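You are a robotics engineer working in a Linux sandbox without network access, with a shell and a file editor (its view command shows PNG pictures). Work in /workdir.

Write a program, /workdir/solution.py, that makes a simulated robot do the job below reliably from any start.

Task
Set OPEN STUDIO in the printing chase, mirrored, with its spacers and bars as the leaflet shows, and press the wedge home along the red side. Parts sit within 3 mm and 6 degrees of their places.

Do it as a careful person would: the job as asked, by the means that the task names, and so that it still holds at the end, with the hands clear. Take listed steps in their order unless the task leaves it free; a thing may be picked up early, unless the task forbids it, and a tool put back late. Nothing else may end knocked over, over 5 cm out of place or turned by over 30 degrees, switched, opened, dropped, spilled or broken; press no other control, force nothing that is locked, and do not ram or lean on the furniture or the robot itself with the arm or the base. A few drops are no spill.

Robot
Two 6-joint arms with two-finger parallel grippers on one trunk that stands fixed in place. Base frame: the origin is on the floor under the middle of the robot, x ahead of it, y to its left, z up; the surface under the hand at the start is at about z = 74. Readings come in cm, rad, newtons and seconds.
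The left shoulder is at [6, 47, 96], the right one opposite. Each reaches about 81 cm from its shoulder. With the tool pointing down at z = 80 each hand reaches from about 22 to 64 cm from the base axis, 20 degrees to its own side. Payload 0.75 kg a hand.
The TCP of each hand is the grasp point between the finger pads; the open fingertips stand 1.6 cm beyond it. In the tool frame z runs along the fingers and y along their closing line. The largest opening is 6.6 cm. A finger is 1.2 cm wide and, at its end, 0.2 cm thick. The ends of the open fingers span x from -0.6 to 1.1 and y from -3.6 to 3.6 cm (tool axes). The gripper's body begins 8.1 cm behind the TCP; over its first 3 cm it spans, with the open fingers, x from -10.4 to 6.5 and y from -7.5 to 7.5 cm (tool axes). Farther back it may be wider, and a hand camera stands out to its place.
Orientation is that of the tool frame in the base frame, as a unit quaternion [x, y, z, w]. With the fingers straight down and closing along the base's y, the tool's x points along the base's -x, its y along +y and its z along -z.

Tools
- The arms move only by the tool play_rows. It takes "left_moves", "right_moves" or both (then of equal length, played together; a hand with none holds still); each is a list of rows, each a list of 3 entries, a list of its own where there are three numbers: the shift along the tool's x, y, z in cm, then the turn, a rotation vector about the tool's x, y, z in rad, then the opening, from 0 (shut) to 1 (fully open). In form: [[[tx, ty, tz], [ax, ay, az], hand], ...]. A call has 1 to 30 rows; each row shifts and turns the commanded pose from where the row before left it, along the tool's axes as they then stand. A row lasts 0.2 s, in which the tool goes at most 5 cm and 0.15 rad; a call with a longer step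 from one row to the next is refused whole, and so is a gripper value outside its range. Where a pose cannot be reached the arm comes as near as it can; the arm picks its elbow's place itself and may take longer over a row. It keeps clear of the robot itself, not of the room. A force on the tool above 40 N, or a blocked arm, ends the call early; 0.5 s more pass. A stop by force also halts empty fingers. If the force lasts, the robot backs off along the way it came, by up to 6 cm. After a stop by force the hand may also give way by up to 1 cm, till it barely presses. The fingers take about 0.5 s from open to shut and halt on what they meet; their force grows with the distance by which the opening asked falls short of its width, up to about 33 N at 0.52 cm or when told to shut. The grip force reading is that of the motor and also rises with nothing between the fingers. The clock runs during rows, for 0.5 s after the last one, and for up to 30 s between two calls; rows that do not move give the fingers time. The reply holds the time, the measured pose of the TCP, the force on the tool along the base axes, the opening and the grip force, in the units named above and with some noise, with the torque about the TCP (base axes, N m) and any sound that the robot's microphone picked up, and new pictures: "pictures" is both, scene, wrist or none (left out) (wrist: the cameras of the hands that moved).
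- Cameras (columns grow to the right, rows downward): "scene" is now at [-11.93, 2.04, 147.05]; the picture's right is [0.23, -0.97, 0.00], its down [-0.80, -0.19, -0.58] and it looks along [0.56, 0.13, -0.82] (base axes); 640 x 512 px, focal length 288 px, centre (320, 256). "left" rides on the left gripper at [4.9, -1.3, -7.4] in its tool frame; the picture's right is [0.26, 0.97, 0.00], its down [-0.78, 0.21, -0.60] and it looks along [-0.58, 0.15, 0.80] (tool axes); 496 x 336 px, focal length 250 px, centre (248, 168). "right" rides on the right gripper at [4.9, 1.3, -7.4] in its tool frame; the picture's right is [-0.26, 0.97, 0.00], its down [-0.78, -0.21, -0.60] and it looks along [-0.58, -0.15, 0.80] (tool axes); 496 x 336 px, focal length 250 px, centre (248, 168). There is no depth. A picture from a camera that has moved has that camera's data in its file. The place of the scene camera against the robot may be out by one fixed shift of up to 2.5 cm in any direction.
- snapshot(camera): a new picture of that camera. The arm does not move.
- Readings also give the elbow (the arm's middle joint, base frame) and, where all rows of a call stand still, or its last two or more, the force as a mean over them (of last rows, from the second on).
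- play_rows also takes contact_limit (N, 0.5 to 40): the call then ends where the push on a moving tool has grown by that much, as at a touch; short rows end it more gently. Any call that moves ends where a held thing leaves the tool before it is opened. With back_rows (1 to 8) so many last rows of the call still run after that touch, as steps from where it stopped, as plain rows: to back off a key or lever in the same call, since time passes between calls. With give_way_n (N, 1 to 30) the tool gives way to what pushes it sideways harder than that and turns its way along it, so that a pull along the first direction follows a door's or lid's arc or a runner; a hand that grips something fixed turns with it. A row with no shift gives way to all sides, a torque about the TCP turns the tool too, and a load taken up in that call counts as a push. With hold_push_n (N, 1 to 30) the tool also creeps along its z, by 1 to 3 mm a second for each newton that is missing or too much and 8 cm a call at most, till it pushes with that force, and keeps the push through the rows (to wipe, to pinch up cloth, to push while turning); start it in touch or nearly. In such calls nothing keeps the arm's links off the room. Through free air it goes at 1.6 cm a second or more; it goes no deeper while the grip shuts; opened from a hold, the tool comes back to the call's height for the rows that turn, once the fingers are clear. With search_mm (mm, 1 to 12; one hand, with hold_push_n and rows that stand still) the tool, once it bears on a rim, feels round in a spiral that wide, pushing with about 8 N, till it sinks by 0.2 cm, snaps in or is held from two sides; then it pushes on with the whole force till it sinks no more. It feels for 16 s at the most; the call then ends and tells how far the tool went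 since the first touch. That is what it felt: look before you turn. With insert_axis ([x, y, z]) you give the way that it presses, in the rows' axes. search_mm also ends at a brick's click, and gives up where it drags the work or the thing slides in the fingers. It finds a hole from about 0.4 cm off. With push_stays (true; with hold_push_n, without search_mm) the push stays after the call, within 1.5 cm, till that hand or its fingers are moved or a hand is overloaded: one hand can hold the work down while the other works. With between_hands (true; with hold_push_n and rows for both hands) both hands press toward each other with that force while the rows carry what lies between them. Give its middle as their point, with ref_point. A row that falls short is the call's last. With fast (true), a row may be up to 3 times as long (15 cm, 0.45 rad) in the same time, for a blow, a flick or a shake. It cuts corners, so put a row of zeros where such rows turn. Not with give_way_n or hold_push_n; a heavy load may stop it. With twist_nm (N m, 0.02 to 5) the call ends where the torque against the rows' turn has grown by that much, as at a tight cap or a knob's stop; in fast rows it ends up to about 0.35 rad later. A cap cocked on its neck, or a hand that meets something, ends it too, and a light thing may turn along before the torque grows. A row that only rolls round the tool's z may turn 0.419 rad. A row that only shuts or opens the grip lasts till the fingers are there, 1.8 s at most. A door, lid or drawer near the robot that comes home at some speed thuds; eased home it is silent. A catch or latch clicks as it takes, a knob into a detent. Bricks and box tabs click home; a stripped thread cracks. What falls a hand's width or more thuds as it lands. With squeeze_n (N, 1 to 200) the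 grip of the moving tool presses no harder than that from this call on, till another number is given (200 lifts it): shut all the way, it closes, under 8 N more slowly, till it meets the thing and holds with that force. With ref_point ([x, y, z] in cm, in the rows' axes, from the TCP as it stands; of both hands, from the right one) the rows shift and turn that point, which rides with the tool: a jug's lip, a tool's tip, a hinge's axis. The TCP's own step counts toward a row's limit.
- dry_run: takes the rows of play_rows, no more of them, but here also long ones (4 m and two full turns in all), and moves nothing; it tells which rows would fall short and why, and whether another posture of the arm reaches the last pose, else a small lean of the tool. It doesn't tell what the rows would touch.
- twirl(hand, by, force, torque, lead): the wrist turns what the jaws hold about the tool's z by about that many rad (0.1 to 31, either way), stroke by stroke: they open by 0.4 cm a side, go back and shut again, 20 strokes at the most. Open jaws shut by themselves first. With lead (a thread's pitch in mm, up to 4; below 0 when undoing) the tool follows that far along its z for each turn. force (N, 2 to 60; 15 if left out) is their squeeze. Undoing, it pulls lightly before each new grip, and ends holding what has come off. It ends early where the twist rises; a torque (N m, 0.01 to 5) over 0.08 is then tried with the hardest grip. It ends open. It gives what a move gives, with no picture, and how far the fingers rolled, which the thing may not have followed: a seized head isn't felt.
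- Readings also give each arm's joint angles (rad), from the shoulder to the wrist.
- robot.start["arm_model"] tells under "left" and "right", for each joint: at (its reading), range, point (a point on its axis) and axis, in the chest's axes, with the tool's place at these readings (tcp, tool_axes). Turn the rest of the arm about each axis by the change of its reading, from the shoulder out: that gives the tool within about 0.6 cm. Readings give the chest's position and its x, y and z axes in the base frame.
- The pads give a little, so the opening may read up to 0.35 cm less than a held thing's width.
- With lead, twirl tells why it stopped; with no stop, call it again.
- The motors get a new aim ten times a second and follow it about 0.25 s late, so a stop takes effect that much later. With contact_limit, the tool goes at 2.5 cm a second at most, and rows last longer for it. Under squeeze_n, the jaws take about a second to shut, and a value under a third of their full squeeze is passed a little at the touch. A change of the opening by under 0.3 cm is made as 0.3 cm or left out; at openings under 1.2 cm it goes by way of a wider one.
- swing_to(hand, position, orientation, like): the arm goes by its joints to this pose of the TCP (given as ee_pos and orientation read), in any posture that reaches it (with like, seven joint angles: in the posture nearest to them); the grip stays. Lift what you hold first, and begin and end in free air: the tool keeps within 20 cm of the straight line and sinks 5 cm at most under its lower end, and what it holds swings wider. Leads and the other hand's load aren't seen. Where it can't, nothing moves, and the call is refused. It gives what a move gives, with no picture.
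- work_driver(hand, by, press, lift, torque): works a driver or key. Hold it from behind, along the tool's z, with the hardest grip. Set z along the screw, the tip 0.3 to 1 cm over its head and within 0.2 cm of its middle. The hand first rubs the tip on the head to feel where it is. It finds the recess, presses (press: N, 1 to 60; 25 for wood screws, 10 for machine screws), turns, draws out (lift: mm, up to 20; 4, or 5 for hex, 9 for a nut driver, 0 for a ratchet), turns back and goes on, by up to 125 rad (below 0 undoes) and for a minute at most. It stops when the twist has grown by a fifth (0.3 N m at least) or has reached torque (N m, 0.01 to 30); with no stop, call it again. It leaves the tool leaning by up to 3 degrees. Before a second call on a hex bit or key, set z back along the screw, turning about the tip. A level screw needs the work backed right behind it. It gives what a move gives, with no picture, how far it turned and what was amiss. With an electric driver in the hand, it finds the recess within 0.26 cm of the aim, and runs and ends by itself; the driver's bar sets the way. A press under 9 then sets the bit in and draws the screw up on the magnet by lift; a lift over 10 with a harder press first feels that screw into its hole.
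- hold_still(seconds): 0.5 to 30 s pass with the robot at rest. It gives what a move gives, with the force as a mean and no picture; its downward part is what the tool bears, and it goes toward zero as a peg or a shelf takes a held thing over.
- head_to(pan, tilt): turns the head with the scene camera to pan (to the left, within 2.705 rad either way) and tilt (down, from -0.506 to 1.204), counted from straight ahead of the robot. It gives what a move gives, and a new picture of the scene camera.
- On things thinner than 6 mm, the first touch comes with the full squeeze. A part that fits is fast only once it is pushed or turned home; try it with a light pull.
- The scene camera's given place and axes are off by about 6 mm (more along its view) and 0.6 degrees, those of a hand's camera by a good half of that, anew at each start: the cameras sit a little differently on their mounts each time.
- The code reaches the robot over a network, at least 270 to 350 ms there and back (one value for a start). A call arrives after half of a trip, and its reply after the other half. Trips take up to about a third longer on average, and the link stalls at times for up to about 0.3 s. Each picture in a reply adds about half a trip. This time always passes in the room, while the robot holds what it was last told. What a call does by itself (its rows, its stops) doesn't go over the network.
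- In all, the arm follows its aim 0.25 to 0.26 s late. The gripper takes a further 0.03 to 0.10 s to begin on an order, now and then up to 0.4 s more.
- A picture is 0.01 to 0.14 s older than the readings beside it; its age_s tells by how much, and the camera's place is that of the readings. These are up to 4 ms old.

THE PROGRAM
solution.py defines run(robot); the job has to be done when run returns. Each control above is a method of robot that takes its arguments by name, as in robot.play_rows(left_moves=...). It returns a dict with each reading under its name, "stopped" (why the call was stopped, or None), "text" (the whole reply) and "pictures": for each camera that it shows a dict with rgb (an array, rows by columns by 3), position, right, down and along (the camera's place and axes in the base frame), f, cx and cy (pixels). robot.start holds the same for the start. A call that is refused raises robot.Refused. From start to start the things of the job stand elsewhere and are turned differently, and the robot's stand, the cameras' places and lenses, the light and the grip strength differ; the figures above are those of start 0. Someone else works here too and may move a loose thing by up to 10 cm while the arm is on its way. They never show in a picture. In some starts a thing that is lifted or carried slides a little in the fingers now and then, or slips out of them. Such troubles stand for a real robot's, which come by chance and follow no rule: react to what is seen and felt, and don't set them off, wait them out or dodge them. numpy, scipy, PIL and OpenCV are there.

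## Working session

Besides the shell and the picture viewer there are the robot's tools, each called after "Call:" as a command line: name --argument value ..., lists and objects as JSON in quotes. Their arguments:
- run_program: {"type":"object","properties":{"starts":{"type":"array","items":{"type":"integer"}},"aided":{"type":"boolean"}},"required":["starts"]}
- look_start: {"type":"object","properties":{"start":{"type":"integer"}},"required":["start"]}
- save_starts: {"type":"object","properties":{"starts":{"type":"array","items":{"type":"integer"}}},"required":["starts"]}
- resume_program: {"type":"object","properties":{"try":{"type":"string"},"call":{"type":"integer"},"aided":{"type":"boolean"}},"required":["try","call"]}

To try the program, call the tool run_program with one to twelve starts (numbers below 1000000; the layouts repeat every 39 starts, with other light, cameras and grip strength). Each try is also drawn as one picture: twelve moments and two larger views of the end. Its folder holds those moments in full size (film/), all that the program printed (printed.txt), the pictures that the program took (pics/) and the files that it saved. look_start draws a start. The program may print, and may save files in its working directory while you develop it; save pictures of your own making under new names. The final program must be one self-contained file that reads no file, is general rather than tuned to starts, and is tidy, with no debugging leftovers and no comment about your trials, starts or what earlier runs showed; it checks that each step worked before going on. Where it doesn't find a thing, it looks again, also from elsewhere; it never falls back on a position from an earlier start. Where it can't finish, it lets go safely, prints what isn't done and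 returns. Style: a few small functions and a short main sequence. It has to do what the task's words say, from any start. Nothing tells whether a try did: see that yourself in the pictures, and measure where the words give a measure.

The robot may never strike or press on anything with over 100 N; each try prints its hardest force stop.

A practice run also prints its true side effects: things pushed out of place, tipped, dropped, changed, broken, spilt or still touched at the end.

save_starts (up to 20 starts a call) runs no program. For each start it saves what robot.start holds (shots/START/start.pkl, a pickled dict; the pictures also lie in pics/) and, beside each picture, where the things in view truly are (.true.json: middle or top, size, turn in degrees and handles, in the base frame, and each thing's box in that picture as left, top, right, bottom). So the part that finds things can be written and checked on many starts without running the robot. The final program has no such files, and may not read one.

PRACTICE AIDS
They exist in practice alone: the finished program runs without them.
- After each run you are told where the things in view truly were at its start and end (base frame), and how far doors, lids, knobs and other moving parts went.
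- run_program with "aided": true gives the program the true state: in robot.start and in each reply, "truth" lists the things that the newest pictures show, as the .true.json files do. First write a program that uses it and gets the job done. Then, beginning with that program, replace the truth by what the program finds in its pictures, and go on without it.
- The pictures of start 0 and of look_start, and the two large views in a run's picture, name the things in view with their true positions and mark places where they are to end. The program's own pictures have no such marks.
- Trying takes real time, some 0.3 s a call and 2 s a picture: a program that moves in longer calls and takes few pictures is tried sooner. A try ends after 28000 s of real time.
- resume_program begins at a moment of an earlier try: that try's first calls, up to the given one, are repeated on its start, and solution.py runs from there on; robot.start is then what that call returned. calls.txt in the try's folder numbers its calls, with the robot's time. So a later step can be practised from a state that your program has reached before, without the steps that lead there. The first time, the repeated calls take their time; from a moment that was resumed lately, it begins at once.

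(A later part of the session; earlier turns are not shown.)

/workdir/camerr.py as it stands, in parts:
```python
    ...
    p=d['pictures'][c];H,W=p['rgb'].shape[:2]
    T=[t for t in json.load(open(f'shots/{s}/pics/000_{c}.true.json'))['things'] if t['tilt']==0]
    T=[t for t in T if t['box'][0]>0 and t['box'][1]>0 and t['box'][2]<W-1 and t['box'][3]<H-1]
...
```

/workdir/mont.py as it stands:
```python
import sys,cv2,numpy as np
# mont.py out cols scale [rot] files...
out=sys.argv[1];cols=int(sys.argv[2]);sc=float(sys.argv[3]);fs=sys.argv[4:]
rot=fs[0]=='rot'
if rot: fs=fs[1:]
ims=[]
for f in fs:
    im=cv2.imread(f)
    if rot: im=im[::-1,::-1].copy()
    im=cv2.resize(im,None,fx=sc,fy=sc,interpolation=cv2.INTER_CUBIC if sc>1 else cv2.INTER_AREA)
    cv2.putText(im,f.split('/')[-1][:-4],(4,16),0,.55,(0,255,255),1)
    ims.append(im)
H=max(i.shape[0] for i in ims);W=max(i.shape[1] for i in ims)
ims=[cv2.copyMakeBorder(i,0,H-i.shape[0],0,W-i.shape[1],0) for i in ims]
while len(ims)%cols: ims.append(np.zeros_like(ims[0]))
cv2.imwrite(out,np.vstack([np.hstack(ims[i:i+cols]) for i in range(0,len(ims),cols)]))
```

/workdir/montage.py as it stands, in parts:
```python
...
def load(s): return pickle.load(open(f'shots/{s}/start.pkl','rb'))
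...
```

```bash
cd /workdir; sed -i "s/if t\['tilt'\]==0\]/if t['tilt']==0 and 'box' in t]/" camerr.py; python3 camerr.py; cat shots/0/pics/000_left.true.json | cut -c1-600
```

```text
0  | s n14 t[-0.31 -1.48 -1.65] r[ 0.04 -0.16 -0.38] e0.3 | l n10 t[-0.14 -0.58 -0.01] r[-0.03  0.01  3.1 ] e0.4 | r n6 t[0.05 0.47 0.37] r[ 1.91  0.89 -1.22] e0.4
2  | s n14 t[-0.82 -0.7  -2.22] r[-0.1   0.11  0.27] e0.3 | l n8 t[ 0.08 -0.78  0.57] r[ 1.83 -3.73  2.4 ] e0.9 | r n5 t[-0.52 -0.2   0.07] r[-0.92  1.32  0.72] e0.4
4  | s n12 t[-0.23 -0.08 -1.15] r[ 0.24  0.2  -0.1 ] e0.3 | l n9 t[-0.02 -0.49 -0.15] r[-2.68  0.62 -3.49] e1.0 | r n4 t[ 0.43 -0.    0.14] r[-4.42 -4.63  3.73] e0.3
6  | s n13 t[0.28 1.02 0.08] r[0.64 0.16 0.14] e0.2 | l n10 t[0.24 0.34 0.46] r[0.34 1.45 1.33] e1.2 | r n4 t[ 1.01 -0.11 -0.51] r[-3.06 -0.09  3.  ] e0.4
8  | s n15 t[ 0.1  -0.1  -0.59] r[-0.24 -0.29 -0.02] e0.5 | l n10 t[-0.22 -0.63  0.75] r[-0.93 -0.54  1.29] e0.9 | r n4 t[-0.07  0.21  0.35] r[-0.79  0.93  0.96] e0.3
10  | s n16 t[ 1.15 -0.18 -1.58] r[0.72 0.35 0.11] e0.5 | l n7 t[ 0.43  0.05 -0.05] r[-1.25 -1.89  0.24] e1.2 | r n8 t[-0.44  0.5   0.53] r[1.71 1.22 0.41] e1.0
12  | s n14 t[ 1.21 -0.07 -0.6 ] r[ 0.55  0.21 -1.13] e0.5 | l n10 t[-0.56 -0.8   0.65] r[-2.88 -0.73  0.12] e0.4 | r n8 t[0.12 1.18 0.09] r[ 1.46 -1.02  4.25] e2.1
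14  | s n14 t[-1.12  0.16  0.41] r[0.12 0.62 0.17] e0.4 | l n10 t[0.41 0.92 0.66] r[-1.65  1.    1.23] e2.1 | r n5 t[ 2.32 -6.46  7.01] r[6.94 4.79 9.31] e1.7
16  | s n11 t[ 0.17  1.18 -1.63] r[ 0.09  0.19 -0.39] e0.5 | l n9 t[-0.75 -0.02  1.46] r[-5.87  2.37  0.64] e2.1 | right few
18  | s n15 t[ 0.06 -1.42 -0.77] r[ 0.96 -0.73  0.09] e0.4 | l n10 t[0.29 1.39 1.  ] r[-0.64  3.65 -0.52] e2.2 | r n6 t[ 0.47  0.33 -0.16] r[-4.02 -4.73 -0.57] e0.3
20  | s n15 t[-0.88  0.03 -1.44] r[0.71 0.02 0.42] e0.3 | l n12 t[0.9  0.75 0.28] r[ 2.86 -0.34  0.72] e1.6 | r n6 t[0.3  0.02 2.97] r[-0.82  5.3   0.85] e4.1
22  | s n15 t[-1.58 -0.57 -1.09] r[ 0.41 -0.41  0.43] e0.4 | l n7 t[ 0.17  0.21 -0.05] r[-2.14  3.65  4.33] e0.5 | r n7 t[-0.41  0.52 -0.13] r[-0.02 -2.12 -3.58] e1.6
24  | s n15 t[ 0.36  0.04 -2.08] r[ 0.76  0.2  -0.33] e0.4 | l n12 t[ 0.53 -0.2   0.09] r[ 3.68 -1.89 -0.88] e0.5 | r n5 t[ 0.37 -0.49  0.65] r[-2.05  2.26  2.35] e0.4
26  | s n14 t[ 1.24 -0.26 -1.56] r[-0.49 -0.62 -0.1 ] e0.2 | l n9 t[0.08 0.35 0.15] r[-1.07  2.63 -1.06] e0.5 | r n6 t[-0.14  0.87  0.12] r[-0.37 -5.1   4.44] e0.5
28  | s n13 t[ 1.51 -0.16 -1.65] r[-0.35 -0.55 -0.67] e0.4 | l n4 t[ 0.61 -0.11  1.04] r[-1.17  2.12 -0.54] e0.3 | right few
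30  | s n15 t[-0.79 -2.26 -2.41] r[ 0.67 -0.36  0.4 ] e0.3 | l n9 t[ 0.12 -0.85  0.43] r[-1.21 -1.5  -1.41] e0.5 | r n5 t[-0.08  0.6   0.1 ] r[-0.24 -2.4   1.82] e0.3
32  | s n14 t[-0.53 -1.45 -0.69] r[0.51 0.24 0.36] e0.5 | l n8 t[-0.47 -0.11  0.8 ] r[-1.41 -0.44  1.38] e0.8 | r n5 t[ 0.18 -0.14 -0.02] r[ 0.14  1.16 -3.17] e0.3
34  | s n15 t[ 0.22 -2.37 -1.22] r[0.38 0.43 0.1 ] e0.4 | l n5 t[ 1.26 -0.87  0.8 ] r[ 7.57  1.63 -2.36] e1.2 | r n5 t[-0.21  1.03  1.14] r[-0.76 -1.04  3.88] e0.4
36  | s n14 t[ 0.28  0.92 -1.09] r[0.21 0.61 0.14] e0.3 | l n10 t[-0.3  -1.1   0.42] r[-1.14 -0.7  -2.52] e1.0 | r n6 t[-0.28  0.33  0.56] r[ 1.02 -1.49 -4.1 ] e0.5
38  | s n14 t[ 0.19  0.14 -2.11] r[ 0.16 -0.34  0.44] e0.4 | l n12 t[ 0.74 -0.48  0.16] r[2.5  0.06 0.77] e0.9 | r n6 t[-0.28  0.84  0.05] r[ 0.85 -0.94 -1.29] e1.6
{"time_s": 0.0, "things": [{"name": "printing chase", "centre": [52.2, 4.0, 74.8], "size": [16.3, 14.3, 1.6], "yaw": -90.0, "tilt": 0, "foot_top_z": [74.0, 75.6], "box": [98, 82, 209, 183]}, {"name": "metal spacer", "centre": [46.2, -11.7, 75.6], "size": [1.8, 3.4, 1.7], "yaw": 0.0, "tilt": 0, "foot_top_z": [74.8, 76.5], "box": [24, 66, 59, 89]}, {"name": "letter o block", "centre": [55.9, 27.0, 76.0], "size": [2.7, 3.4, 2.3], "yaw": -90.0, "tilt": 0, "foot_top_z": [74.8, 77.1], "box": [262, 177, 282, 199]}, {"name": "letter p block", "centre": [39.8, 17.9, 75.2], "size": [2.4, 3.4, 2.3], "yaw
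```

```bash
cd /workdir; cat > kin0.py <<'E'
import pickle,numpy as np
from scipy.spatial.transform import Rotation as Rot
np.set_printoptions(precision=3,suppress=True,linewidth=200)
d=pickle.load(open('shots/0/start.pkl','rb'))
L=pickle.load(open('runs/004_start0/log.pkl','rb'))
def fk(m,q):
    R=np.eye(3);t=np.zeros(3)
    for a,p,dq in zip(m['axis'],m['point'],np.array(q)-m['at']):
        a=np.array(a);n=np.linalg.norm(a)
        if n==0: continue
        r=Rot.from_rotvec(a/n*dq).as_matrix();t=t+R@(p-r@p);R=R@r
    return R@np.array(m['tool_axes']).T,R@m['tcp']+t
for h in ['left','right']:
    m=d['arm_model'][h]
    R,t=fk(m,np.zeros(7));print(h,'zero',R,t)
    for r in L[::2]:
        R,t=fk(m,r[h+'_joint angles'])
        print(t+r['chest position']-r[h+'_ee_pos'],np.degrees((Rot.from_matrix(R)*Rot.from_quat(r[h+'_orientation']).inv()).as_rotvec()))
for s in (0,5,9):
  d=pickle.load(open(f'shots/{s}/start.pkl','rb'))
  for h in ['left','right']:
    m=d['arm_model'][h];R,t=fk(m,np.zeros(7));print(s,h,t,R.ravel())
    p=d['pictures'][h];Rt=Rot.from_quat(d[h+'_orientation']).as_matrix()
    print('   cam',Rt.T@(p['position']-d[h+'_ee_pos']),(Rt.T@np.array([p['right'],p['down'],p['along']]).T).T.ravel())
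print(L[6]['text'])
E
python3 kin0.py | cut -c1-220 | grep -v -e ^right_ -e ^chest -e ^head
```

```text
left zero [[ 1.     0.001 -0.001]
 [-0.001  1.    -0.   ]
 [ 0.001  0.     1.   ]] [11.928 46.995 79.97 ]
[ 0.013  0.019 -0.019] [-0.014 -0.048  0.108]
[-0.046 -0.021 -0.045] [ 0.057  0.026 -0.043]
[ 0.01  -0.019 -0.036] [ 0.018  0.058 -0.076]
[0.029 0.009 0.031] [ 0.023  0.125 -0.087]
[ 0.053  0.042 -0.015] [0.    0.066 0.066]
[ 0.057 -0.02   0.054] [-0.033 -0.025  0.06 ]
[ 0.032 -0.028  0.039] [ 0.014 -0.037  0.012]
[ 0.007 -0.041  0.03 ] [-0.08   0.033  0.042]
[-0.014 -0.002 -0.021] [-0.013  0.081  0.011]
[-0.017  0.012 -0.01 ] [-0.013  0.081  0.011]
[ 0.003 -0.018  0.01 ] [-0.012 -0.03   0.012]
right zero [[ 1.    -0.001 -0.001]
 [ 0.001  1.     0.   ]
 [ 0.001  0.     1.   ]] [ 11.94  -47.001  79.971]
[ 0.045 -0.006 -0.008] [ 0.055  0.015 -0.053]
[ 0.023 -0.007  0.011] [0.056 0.015 0.176]
[0.04  0.017 0.069] [ 0.085 -0.035  0.119]
[0.004 0.01  0.011] [-0.087  0.065  0.12 ]
[0.008 0.027 0.068] [-0.03  -0.035  0.12 ]
[-0.002 -0.003  0.058] [-0.03  -0.035  0.12 ]
[ 0.012 -0.018 -0.02 ] [-0.058  0.129  0.005]
[-0.009  0.041  0.061] [-0.002 -0.012  0.049]
[-0.024 -0.016 -0.056] [-0.045  0.02  -0.044]
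[-0.04  -0.069 -0.049] [-0.035  0.148 -0.066]
[ 0.019 -0.035  0.023] [-0.029  0.082 -0.056]
0 left [11.928 46.995 79.97 ] [ 1.     0.001 -0.001 -0.001  1.    -0.     0.001  0.     1.   ]
   cam [ 4.836 -1.305 -7.397] [ 0.257  0.966  0.001 -0.776  0.207 -0.596 -0.576  0.152  0.803]
0 right [ 11.94  -47.001  79.971] [ 1.    -0.001 -0.001  0.001  1.     0.     0.001  0.     1.   ]
   cam [ 4.875  1.276 -7.346] [-0.257  0.966 -0.    -0.775 -0.206 -0.597 -0.577 -0.153  0.802]
5 left [11.952 47.001 79.982] [ 1.     0.001 -0.001 -0.001  1.     0.     0.001  0.     1.   ]
   cam [ 4.819 -1.305 -7.408] [ 0.258  0.966  0.    -0.776  0.207 -0.596 -0.576  0.153  0.803]
5 right [ 11.947 -47.002  79.982] [ 1.    -0.001 -0.001  0.001  1.     0.     0.001 -0.     1.   ]
   cam [ 4.863  1.285 -7.387] [-0.255  0.967 -0.    -0.776 -0.205 -0.597 -0.577 -0.152  0.802]
9 left [11.95  46.997 79.975] [ 1.     0.001 -0.001 -0.001  1.    -0.     0.001 -0.     1.   ]
   cam [ 4.884 -1.251 -7.403] [ 0.255  0.967  0.001 -0.775  0.205 -0.598 -0.578  0.152  0.802]
9 right [ 11.962 -46.995  79.978] [ 1.    -0.001 -0.001  0.001  1.     0.     0.001 -0.     1.   ]
   cam [ 4.876  1.285 -7.396] [-0.257  0.966 -0.    -0.774 -0.206 -0.598 -0.578 -0.154  0.801]
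clock: 14.6
left_ee_pos: [50.02, -3.12, 93.11]
left_orientation: [-0.003, 0.94, 0.003, 0.341]
left_wrist_force: [-4.5, 6.9, 0.1]
left_moment: [-0.08, -0.07, 0.04]
left_width: 6.59
left_finger_force: 0.0
left_joint angles: [1.014, 1.11, 0.0, 0.311, -0.593, 1.356, 1.038]
left_elbow: [21.59, 21.89, 103.99]
left hand out of reach, approached as far as the arm can: row 2 (row 2: the arm is stretched; short by 1.6 cm and 0.0 rad)
left joints allow a turn about the tool's z of: [4.014, -2.094]
```

```bash
cd /workdir; cat > xlib.py <<'E'
import numpy as np, pickle
from scipy.spatial.transform import Rotation as Rot
np.set_printoptions(precision=2,suppress=True,linewidth=200)
LOG=[]
def rot(v): return Rot.from_rotvec(v).as_matrix()
def rx(a): return rot([a,0,0])
def ry(a): return rot([0,a,0])
def rz(a): return rot([0,0,a])
def logr(R): return Rot.from_matrix(R).as_rotvec()
DOWN=np.diag([-1.,1,-1])
SIGN={'left':-1,'right':1}
UP=np.array([5.955,0,30.]);FORE=30.;HAND=19.98
def shoulder(h): return np.array([6.,-47*SIGN[h],96.])
def fk(h,q):
    s=SIGN[h];R=rz(s*q[0])@ry(q[1]);p=shoulder(h)+R@UP
    R=R@ry(q[2]);p=p+FORE*R[:,2];R=R@rz(s*q[3])@ry(q[4])@rz(s*q[5])
    return p+HAND*R[:,2],R
def ik(h,p,R):
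    s=SIGN[h];w=p-HAND*R[:,2]-shoulder(h);a=np.arctan2(w[1],w[0]);r=np.hypot(w[0],w[1]);d=np.linalg.norm(w)
    U=np.linalg.norm(UP);b=np.arctan2(UP[0],UP[2])
    c=(d*d-U*U-FORE**2)/(2*U*FORE)
    if c>0.995: return None
    e=np.arccos(c);q2=np.arctan2(r,w[2])-np.arctan2(FORE*np.sin(e),U+FORE*np.cos(e))-b;q3=e+b
    M=(rz(a)@ry(q2+q3)).T@R
    return np.array([s*a,q2,q3,s*np.arctan2(M[1,2],M[0,2]),np.arccos(M[2,2]),s*np.arctan2(M[2,1],-M[2,0])])
def ori(yaw=0,fwd=0,left=0):
    return rot(np.radians([left,-fwd,0]))@rz(np.radians(yaw))@DOWN
def reading(r,h): return np.array(r[h+'_ee_pos']),Rot.from_quat(r[h+'_orientation']).as_matrix()
def joints(r,h): return np.delete(r[h+'_joint angles'],2)
class Arm:
    def __init__(s,robot,h):
        s.robot=robot;s.h=h;s.p,s.R=reading(robot.start,h);s.g=1.0;s.r=robot.start;s.o=np.zeros(3)
    def play(s,path,g=None,still=0,tag=None,**kw):
        if g is not None: s.g=g
        rows=[]
        for p,R in path:
            rows.append([(s.R.T@(p-s.p)).tolist(),logr(s.R.T@R).tolist(),s.g]);s.p,s.R=p,R
        rows+=[[[0,0,0],[0,0,0],s.g]]*still
        while len(rows)>30:
            s.robot.play_rows(**{s.h+'_moves':rows[:25]});rows=rows[25:]
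        r=s.robot.play_rows(**{s.h+'_moves':rows},**kw)
        r['cmd']=(s.h,s.p,s.R,s.g);r['tag']=tag;s.r=r;LOG.append(r)
        if r['stopped'] or any('reach' in k for k in r): print('!!',r['stopped'],[(k,r[k]) for k in r if 'reach' in k])
        return r
    def go(s,p,o,g=None,still=2,step=3,**kw):
        p=np.array(p,float);o=np.array(o,float);R=ori(*o)
        q=ik(s.h,p,R)
        if q is None or abs(q[5])>3.03: print('unreachable',p,o,q);return
        n=int(max(1,np.ceil(np.linalg.norm(p-s.p)/step),np.ceil((abs(o-s.o).sum()+1.5)/8)))
        w0=s.p-HAND*s.R[:,2];w1=p-HAND*R[:,2];path=[]
        for t in np.arange(1,n+1)/n:
            Rt=ori(*(s.o+(o-s.o)*t));pt=w0+(w1-w0)*t+HAND*Rt[:,2];pt[2]=s.p[2]+(p[2]-s.p[2])*t
            path.append((pt,Rt))
        s.o=o
        return s.play(path,g,still,**kw)
    def look(s,target,dist,o,**kw):
        R=ori(*o);sg=SIGN[s.h]
        cam=np.array([4.86,1.29*sg,-7.39]);al=np.array([-.577,-.152*sg,.803])
        return s.go(np.array(target)-R@(cam+al*dist),o,pictures='wrist',**kw)
def save(): pickle.dump(LOG,open('log.pkl','wb'))
E
cat > e2.py <<'E'
def run(robot):
    LOG.append(robot.start)
    L=Arm(robot,'left');R=Arm(robot,'right')
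    R.go([30,-35,100],[0,0,0])
    L.go([44,14,86],[-60,0,0])
    q0=ik('left',L.p,L.R)
    for j in range(6):
        amp=np.radians([1.5,2,2,5,5,5][j])
        seq=list(np.linspace(0,1,5))+list(np.linspace(1,-1,9)[1:])+list(np.linspace(-1,0.5,7)[1:])+[0]
        for k,a in enumerate(seq):
            q=q0.copy();q[j]+=a*amp
            L.play([fk('left',q)],still=1,tag=('sweep',j,a*amp),**({'pictures':'wrist'} if k in (4,8,12,16) else {}))
    save()
    T=robot.start['truth']
    for t in T:
        if 'letter' in t['name']:
            c=np.array(t['centre'])+[0,0,1.15]
            L.go(L.p+[0,0,3],L.o)
            for o,d in (([0,-25,0],14),([0,-10,0],14),([0,10,0],14),([0,30,0],15)):
                Rr=ori(*o)
                p=c-Rr@(np.array([4.86,-1.29,-7.39])+np.array([-.577,.152,.803])*d)
                if ik('left',p,Rr) is not None: break
            L.look(c,d,o,tag=('letter',t['name']))
    L.go(L.p+[0,0,3],L.o)
    save()
E
cat xlib.py e2.py > solution.py; python3 -c "
from xlib import *
d=pickle.load(open('shots/0/start.pkl','rb'))
for h in ['left','right']: print(ik(h,*reading(d,h))-joints(d,h), fk(h,joints(d,h))[0]-reading(d,h)[0])
"
```

```text
[ 0.  0. -0. -0. -0. -0.] [-0.01  0.03 -0.03]
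[-0.  0. -0.  0.  0.  0.] [-0.01 -0.01 -0.05]
```

Call:
run_program --starts '[0]' --aided true

```text
start 0: the program ran to its end; ended at 195 s after 143 calls; force stops 0; side effects: none; picture: runs/005_start0/film.png
truly, at the start (base frame, cm): printing chase middle [52.2, 4.0, 74.8], turned -90.0 degrees; metal spacer middle [46.2, -11.7, 75.6], turned 0.0 degrees; letter o block middle [55.9, 27.0, 76.0], turned -90.0 degrees; letter p block middle [39.8, 17.9, 75.2], turned 123.0 degrees; letter e block middle [55.9, 20.5, 76.0], turned -90.0 degrees; letter n block middle [43.5, 36.7, 75.6], turned 96.0 degrees; metal spacer middle [42.8, -19.7, 74.9], turned 58.0 degrees; spacing bar middle [58.4, -15.7, 75.6], turned -90.0 degrees; letter s block middle [36.4, 30.4, 75.2], turned -32.0 degrees; letter t block middle [66.3, 28.6, 75.2], turned 96.0 degrees; letter u block middle [48.5, 24.2, 76.0], turned -90.0 degrees; letter d block middle [53.8, 43.2, 75.2], turned 140.0 degrees; letter i block middle [55.9, 23.6, 76.0], turned -90.0 degrees; letter o block middle [48.5, 20.5, 76.0], turned -90.0 degrees; spacing bar middle [54.3, -15.7, 75.6], turned -90.0 degrees; locking wedge middle [50.3, -15.7, 76.1], turned -90.0 degrees
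truly, at the end (base frame, cm): printing chase middle [52.2, 4.0, 74.8], turned -90.0 degrees; metal spacer middle [46.2, -11.7, 75.6], turned 0.0 degrees; letter o block middle [55.9, 27.0, 76.0], turned -90.0 degrees; letter p block middle [39.8, 17.9, 75.2], turned 123.0 degrees; letter e block middle [55.9, 20.5, 76.0], turned -90.0 degrees; letter n block middle [43.5, 36.7, 75.6], turned 96.0 degrees; metal spacer middle [42.8, -19.7, 74.9], turned 58.0 degrees; spacing bar middle [58.4, -15.7, 75.6], turned -90.0 degrees; letter s block middle [36.4, 30.4, 75.2], turned -32.0 degrees; letter u block middle [48.5, 24.2, 76.0], turned -90.0 degrees; letter d block middle [53.8, 43.2, 75.2], turned 140.0 degrees; letter i block middle [55.9, 23.6, 76.0], turned -90.0 degrees; letter o block middle [48.5, 20.5, 76.0], turned -90.0 degrees; spacing bar middle [54.3, -15.7, 75.6], turned -90.0 degrees; locking wedge middle [50.3, -15.7, 76.1], turned -90.0 degrees; letter r block middle [48.5, 28.0, 76.0], turned -90.0 degrees
```

```bash
cd /workdir; cat runs/005_start0/printed.txt; cat > an1.py <<'E'
from xlib import *
import sys
L=pickle.load(open('runs/005_start0/log.pkl','rb'))
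for j in range(6):
    rs=[r for r in L if r.get('tag') and r['tag'][:2]==('sweep',j)]
    C=np.array([ik('left',*r['cmd'][1:3]) for r in rs]);Q=np.array([joints(r,'left') for r in rs])
    q0=C[-1]
    print('J',j);print(' cmd',np.degrees(C[:,j]-q0[j]));print(' got',np.degrees(Q[:,j]-q0[j]))
    print(' others first/last',np.degrees(Q[0]-q0),np.degrees(Q[-1]-q0))
E
python3 an1.py; P=runs/005_start0/pics; python3 mont.py v/a.png 4 0.95 rot $(ls $P/*left.png | tail -10)
```

```text
J 0
 cmd [ 0.    0.38  0.75  1.12  1.5   1.12  0.75  0.38  0.   -0.38 -0.75 -1.12 -1.5  -1.12 -0.75 -0.38  0.    0.38  0.75  0.  ]
 got [ 0.11  0.11  0.51  0.91  1.31  1.31  1.14  0.74  0.34 -0.18 -0.35 -0.75 -1.15 -1.15 -0.75 -0.46 -0.18  0.34  0.45  0.45]
 others first/last [ 0.11 -0.08  0.21  0.29  0.19  0.35] [ 0.45  0.15 -0.19  0.    0.36  0.12]
J 1
 cmd [ 0.   0.5  1.   1.5  2.   1.5  1.   0.5  0.  -0.5 -1.  -1.5 -2.  -1.5 -1.  -0.5  0.   0.5  1.   0. ]
 got [ 0.15  0.15  0.61  1.24  1.81  1.81  1.81  1.81  1.52  0.83  0.32 -0.37 -0.48 -0.48 -0.48 -0.48 -0.08  0.15  1.01  1.01]
 others first/last [ 0.34  0.15 -0.19  0.    0.36  0.12] [ 0.11  1.01 -0.37  0.17 -0.04 -0.05]
J 2
 cmd [ 0.   0.5  1.   1.5  2.   1.5  1.   0.5  0.  -0.5 -1.  -1.5 -2.  -1.5 -1.  -0.5  0.   0.5  1.   0. ]
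 got [-0.37 -0.37  0.21  0.61  1.01  1.29  1.01  0.49 -0.19 -0.88 -1.28 -1.46 -1.8  -1.8  -1.68 -1.   -0.88 -0.31  0.32  0.32]
 others first/last [ 0.11  0.95 -0.37  0.17 -0.04 -0.05] [ 0.05  0.72  0.32  0.11  0.24 -0.17]
J 3
 cmd [ 0.    1.25  2.5   3.75  5.    3.75  2.5   1.25  0.   -1.25 -2.5  -3.75 -5.   -3.75 -2.5  -1.25  0.    1.25  2.5   0.  ]
 got [ 0.11  1.49  2.58  3.9   4.93  4.13  2.92  1.72  0.52 -0.8  -2.18 -3.32 -4.53 -3.78 -2.18 -1.32  0.17  1.32  2.41  0.57]
 others first/last [ 0.05  0.61  0.32  0.11  0.24 -0.17] [ 0.05  0.55 -0.08  0.57  0.24 -0.05]
J 4
 cmd [ 0.    1.25  2.5   3.75  5.    3.75  2.5   1.25  0.   -1.25 -2.5  -3.75 -5.   -3.75 -2.5  -1.25  0.    1.25  2.5   0.  ]
 got [ 0.07  1.27  2.48  3.34  4.65  4.25  2.76  1.33  0.47 -1.13 -2.16 -3.54 -4.74 -3.94 -2.45 -1.65 -0.04  0.76  2.13 -0.04]
 others first/last [ 0.05  0.55 -0.08  0.4   0.07 -0.05] [ 0.05  0.32  0.32  0.11 -0.04 -0.05]
J 5
 cmd [ 0.    1.25  2.5   3.75  5.    3.75  2.5   1.25  0.   -1.25 -2.5  -3.75 -5.   -3.75 -2.5  -1.25  0.    1.25  2.5   0.  ]
 got [-0.05  1.04  2.01  3.21  4.7   4.13  2.93  1.55  0.12 -1.2  -2.29 -3.49 -4.75 -4.18 -2.86 -1.77 -0.68  0.75  1.95  0.24]
 others first/last [ 0.05  0.32  0.32  0.11 -0.04 -0.05] [-0.06  0.32  0.09  0.17 -0.33  0.24]
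```

View /workdir/v/a.png

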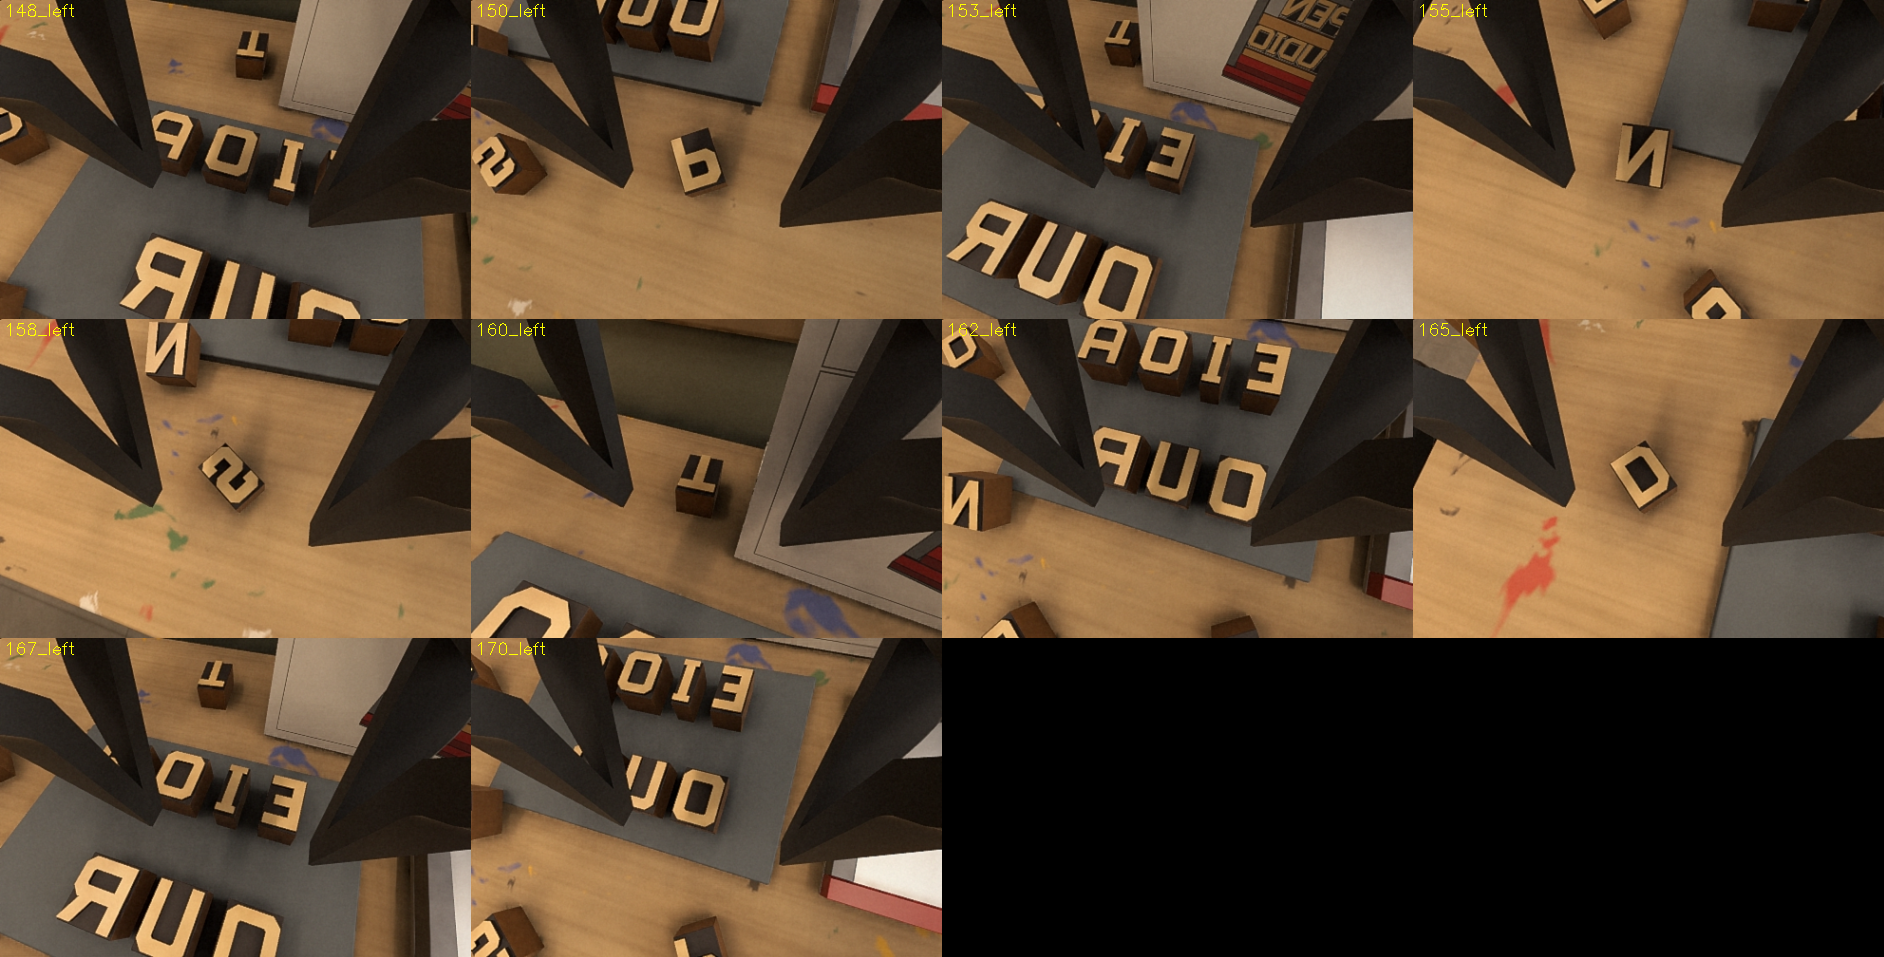

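```bash
cd /workdir; cat > an2.py <<'E'
from xlib import *
import cv2
L=pickle.load(open('runs/005_start0/log.pkl','rb'))
T=L[0]['truth']
rs=[r for r in L if r.get('tag') and r['tag'][0]=='letter']
ts=[t for t in T if 'letter' in t['name']]
def rect(p,c,yaw,half=2.6,ppc=70):
    n=int(2*half*ppc);u=(np.arange(n)+.5)/ppc-half
    X=np.stack(np.broadcast_arrays(u[None,:],-u[:,None],0),-1)@rz(np.radians(yaw)).T+c
    Y=(X-p['position'])@np.array([p['right'],p['down'],p['along']]).T
    m=(Y[...,:2]/Y[...,2:]*p['f']+[p['cx']-.5,p['cy']-.5]).astype(np.float32)
    return cv2.remap(p['rgb'],m[...,0],m[...,1],cv2.INTER_CUBIC)
ims=[]
for r,t in zip(rs,ts):
    ims.append(rect(r['pictures']['left'],np.array(t['centre'])+[0,0,1.15],t['yaw']))
ims+= [rect(rs[-2]['pictures']['left'],np.array([48.5,28,77.1]),-90),rect(rs[-4]['pictures']['left'],np.array([55.9,31,77.1]),-90)]
cv2.imwrite('v/a.png',np.vstack([np.hstack(ims[i:i+4]) for i in (0,4,8)])[:,:,::-1])
E
python3 an2.py
```

```text
(no output)
```

View /workdir/v/a.png

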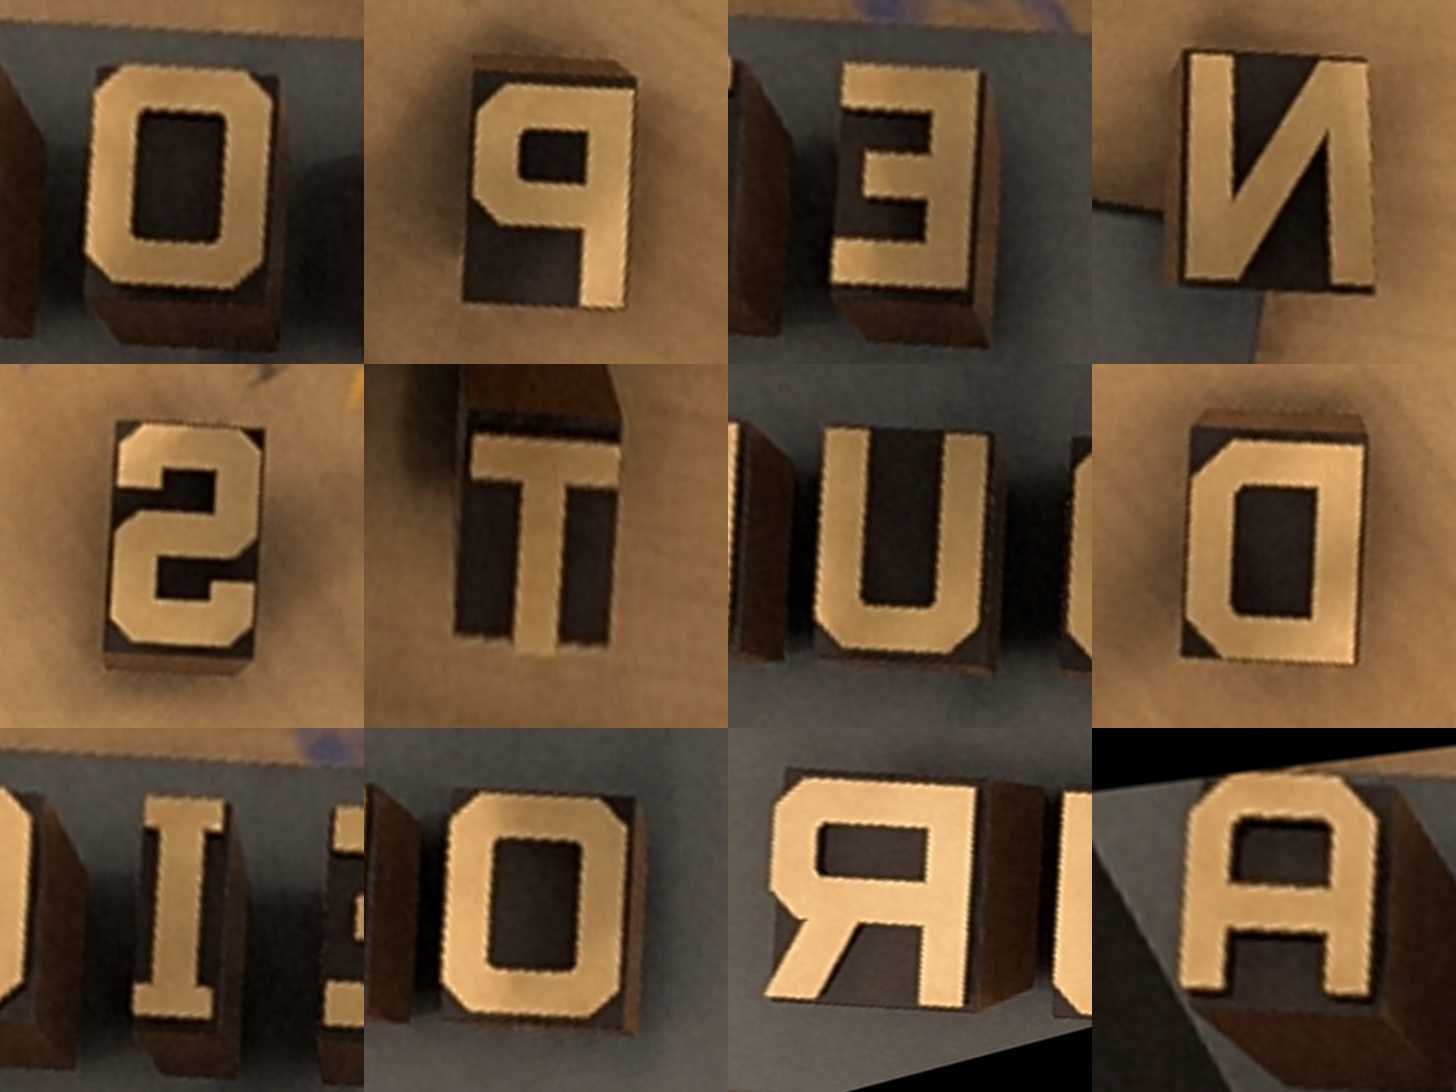

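```bash
cd /workdir; cat > an3.py <<'E'
from xlib import *
d=pickle.load(open('shots/8/start.pkl','rb'));p=d['pictures']['scene']
R=rot(np.radians([-.24,-.29,-.02]))@np.array([p['right'],p['down'],p['along']]).T;c=p['position']+[.1,-.1,-.59]
def ray(u,v): return R@[(u-p['cx'])/p['f'],(v-p['cy'])/p['f'],1]
def onz(u,v,z=74): r=ray(u,v);return c+r*(z-c[2])/r[2]
a=onz(263.75,178.75);b=onz(403.1,177.5);print(a,b)
r=ray(429.1,64.4);print(c+r*(b[1]-c[1])/r[1])
print('table near edge',onz(320,270),'far',onz(450,148))
E
python3 an3.py; python3 mont.py v/a.png 3 1 shots/8/pics/000_scene.png shots/28/pics/000_scene.png shots/36/pics/000_scene.png shots/22/pics/000_scene.png shots/16/pics/000_scene.png shots/38/pics/000_scene.png
```

```text
[51.94 15.07 74.  ] [ 51.66 -27.32  74.  ]
[ 59.22 -27.32 103.42]
table near edge [21.02 -1.31 74.  ] far [ 63.88 -44.4   74.  ]
```

View /workdir/v/a.png

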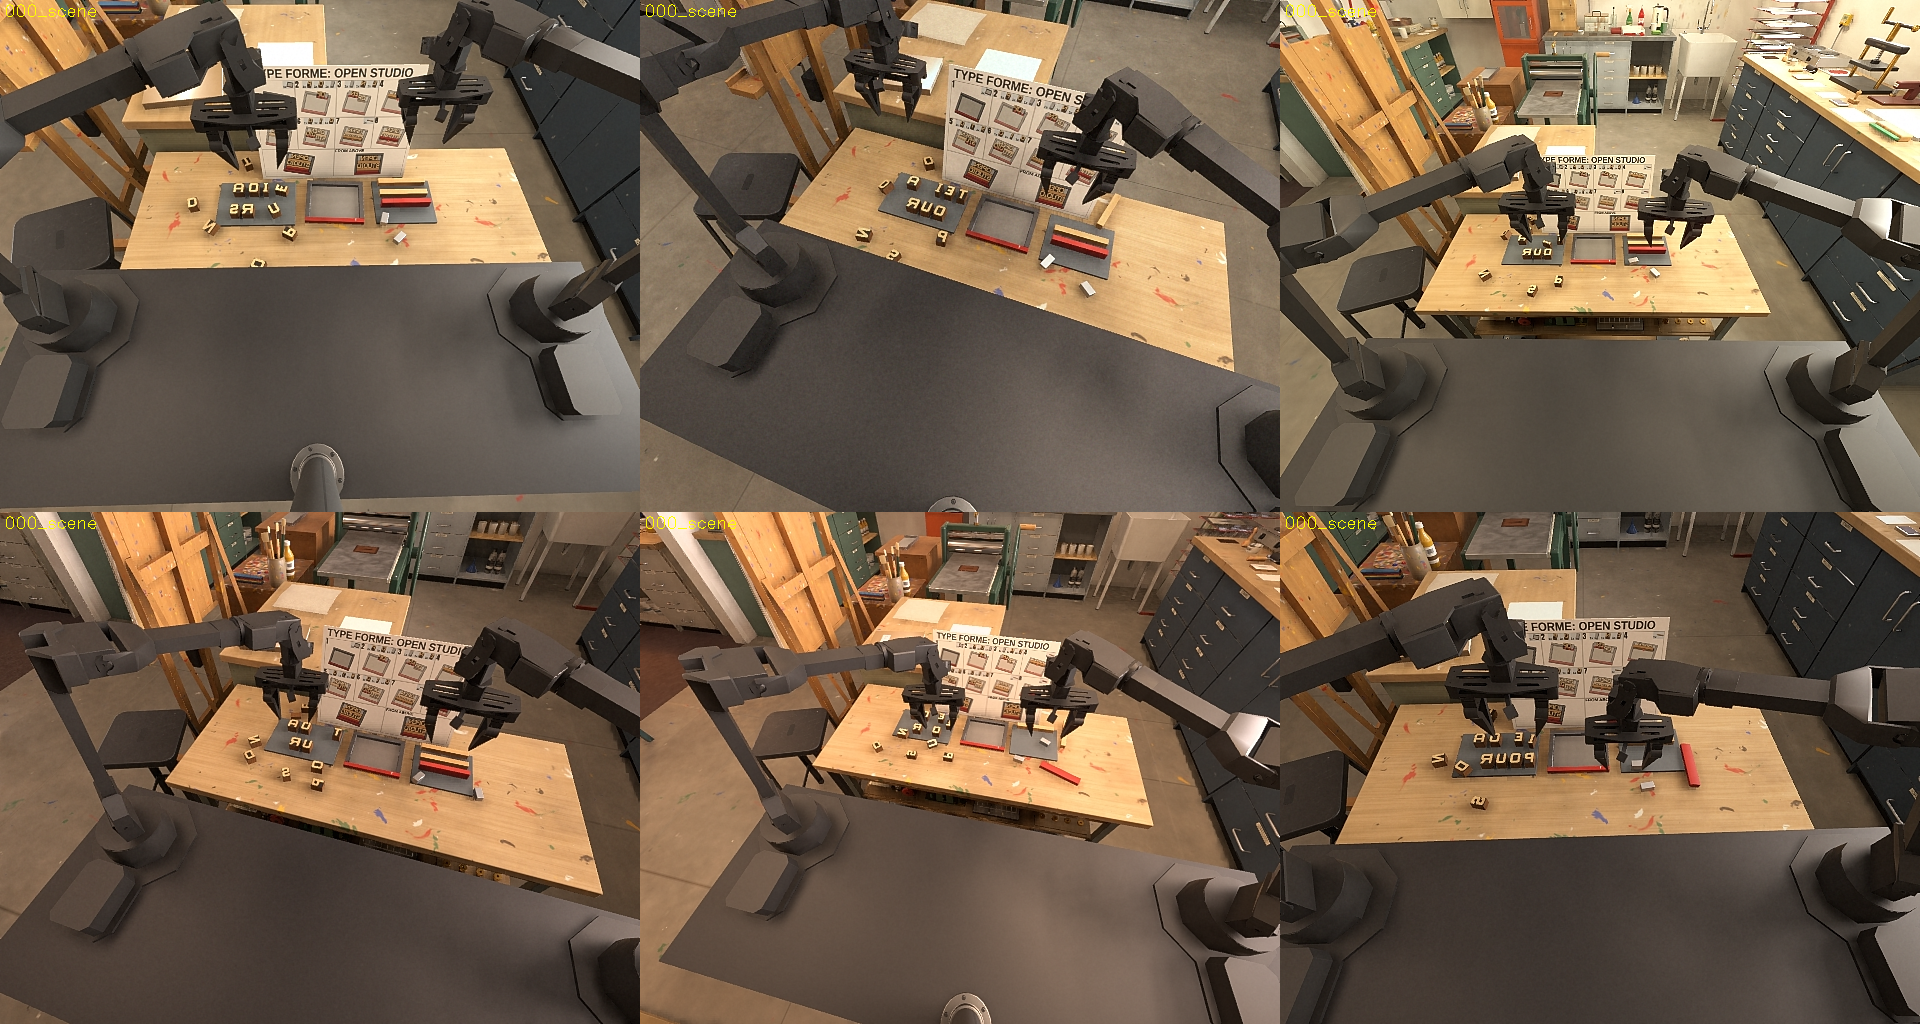

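```bash
cd /workdir; cat > e3.py <<'E'
def run(robot):
    LOG.append(robot.start)
    rng=np.random.default_rng(int(robot.start['left_ee_pos'][0]*100))
    L=Arm(robot,'left');R=Arm(robot,'right')
    T=robot.start['truth']
    ch=np.array([t for t in T if 'chase' in t['name']][0]['centre'])
    R.go([30,-40,100],[0,0,0])
    for A,names,n in ((L,('letter','chase'),32),(R,('wedge','bar','spacer','chase'),22)):
        ts=[t for t in T if any(k in t['name'] for k in names)]+[t for t in T if 'chase' in t['name']]*3
        k=0
        while k<n:
            t=ts[rng.integers(len(ts))];c=np.array(t['centre'])+np.r_[rng.uniform(-3,3,2),1]
            o=[rng.uniform(-170,170),rng.uniform(-30,30),rng.uniform(-30,30)];d=rng.uniform(14,24)
            Rr=ori(*o);sg=SIGN[A.h]
            al=Rr@[-.577,-.152*sg,.803]
            p=c-Rr@np.array([4.86,1.29*sg,-7.39])-al*d
            q=ik(A.h,p,Rr)
            if q is None or abs(q[5])>2.8 or q[2]<0.5 or al[2]>-0.65 or p[2]<81.5 or p[0]<30: continue
            b=p-10*Rr[:,2]
            if b[0]+13>ch[0]+9.7+(b[2]-74)*.25 or b[0]<28: continue
            if A.go(p,o,pictures='wrist',tag=('cal',t['name'])) : k+=1
        A.go([35,-15*SIGN[A.h],92],[0,-25,0])
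        for g in (1,.75,.5,.25,0): A.go(A.p,A.o,g=g,still=5,pictures='wrist',tag=('finger',g))
        for i in range(6): A.go(A.p,A.o,g=1,tag=('idle',))
        A.go([30,-40*SIGN[A.h],100],[0,0,0])
    if abs(ch[0]-52.2)<.1 and abs(ch[1]-4)<.1:
        R.go([35,-15,95],[0,0,0])
        for o in (0,90):
            R.go([35,-15,95],[o,0,0])
            L.go([35,15,105],[-90,0,-35],pictures='wrist',tag=('other',))
    save()
E
cat xlib.py e3.py > solution.py
```

```text
(no output)
```

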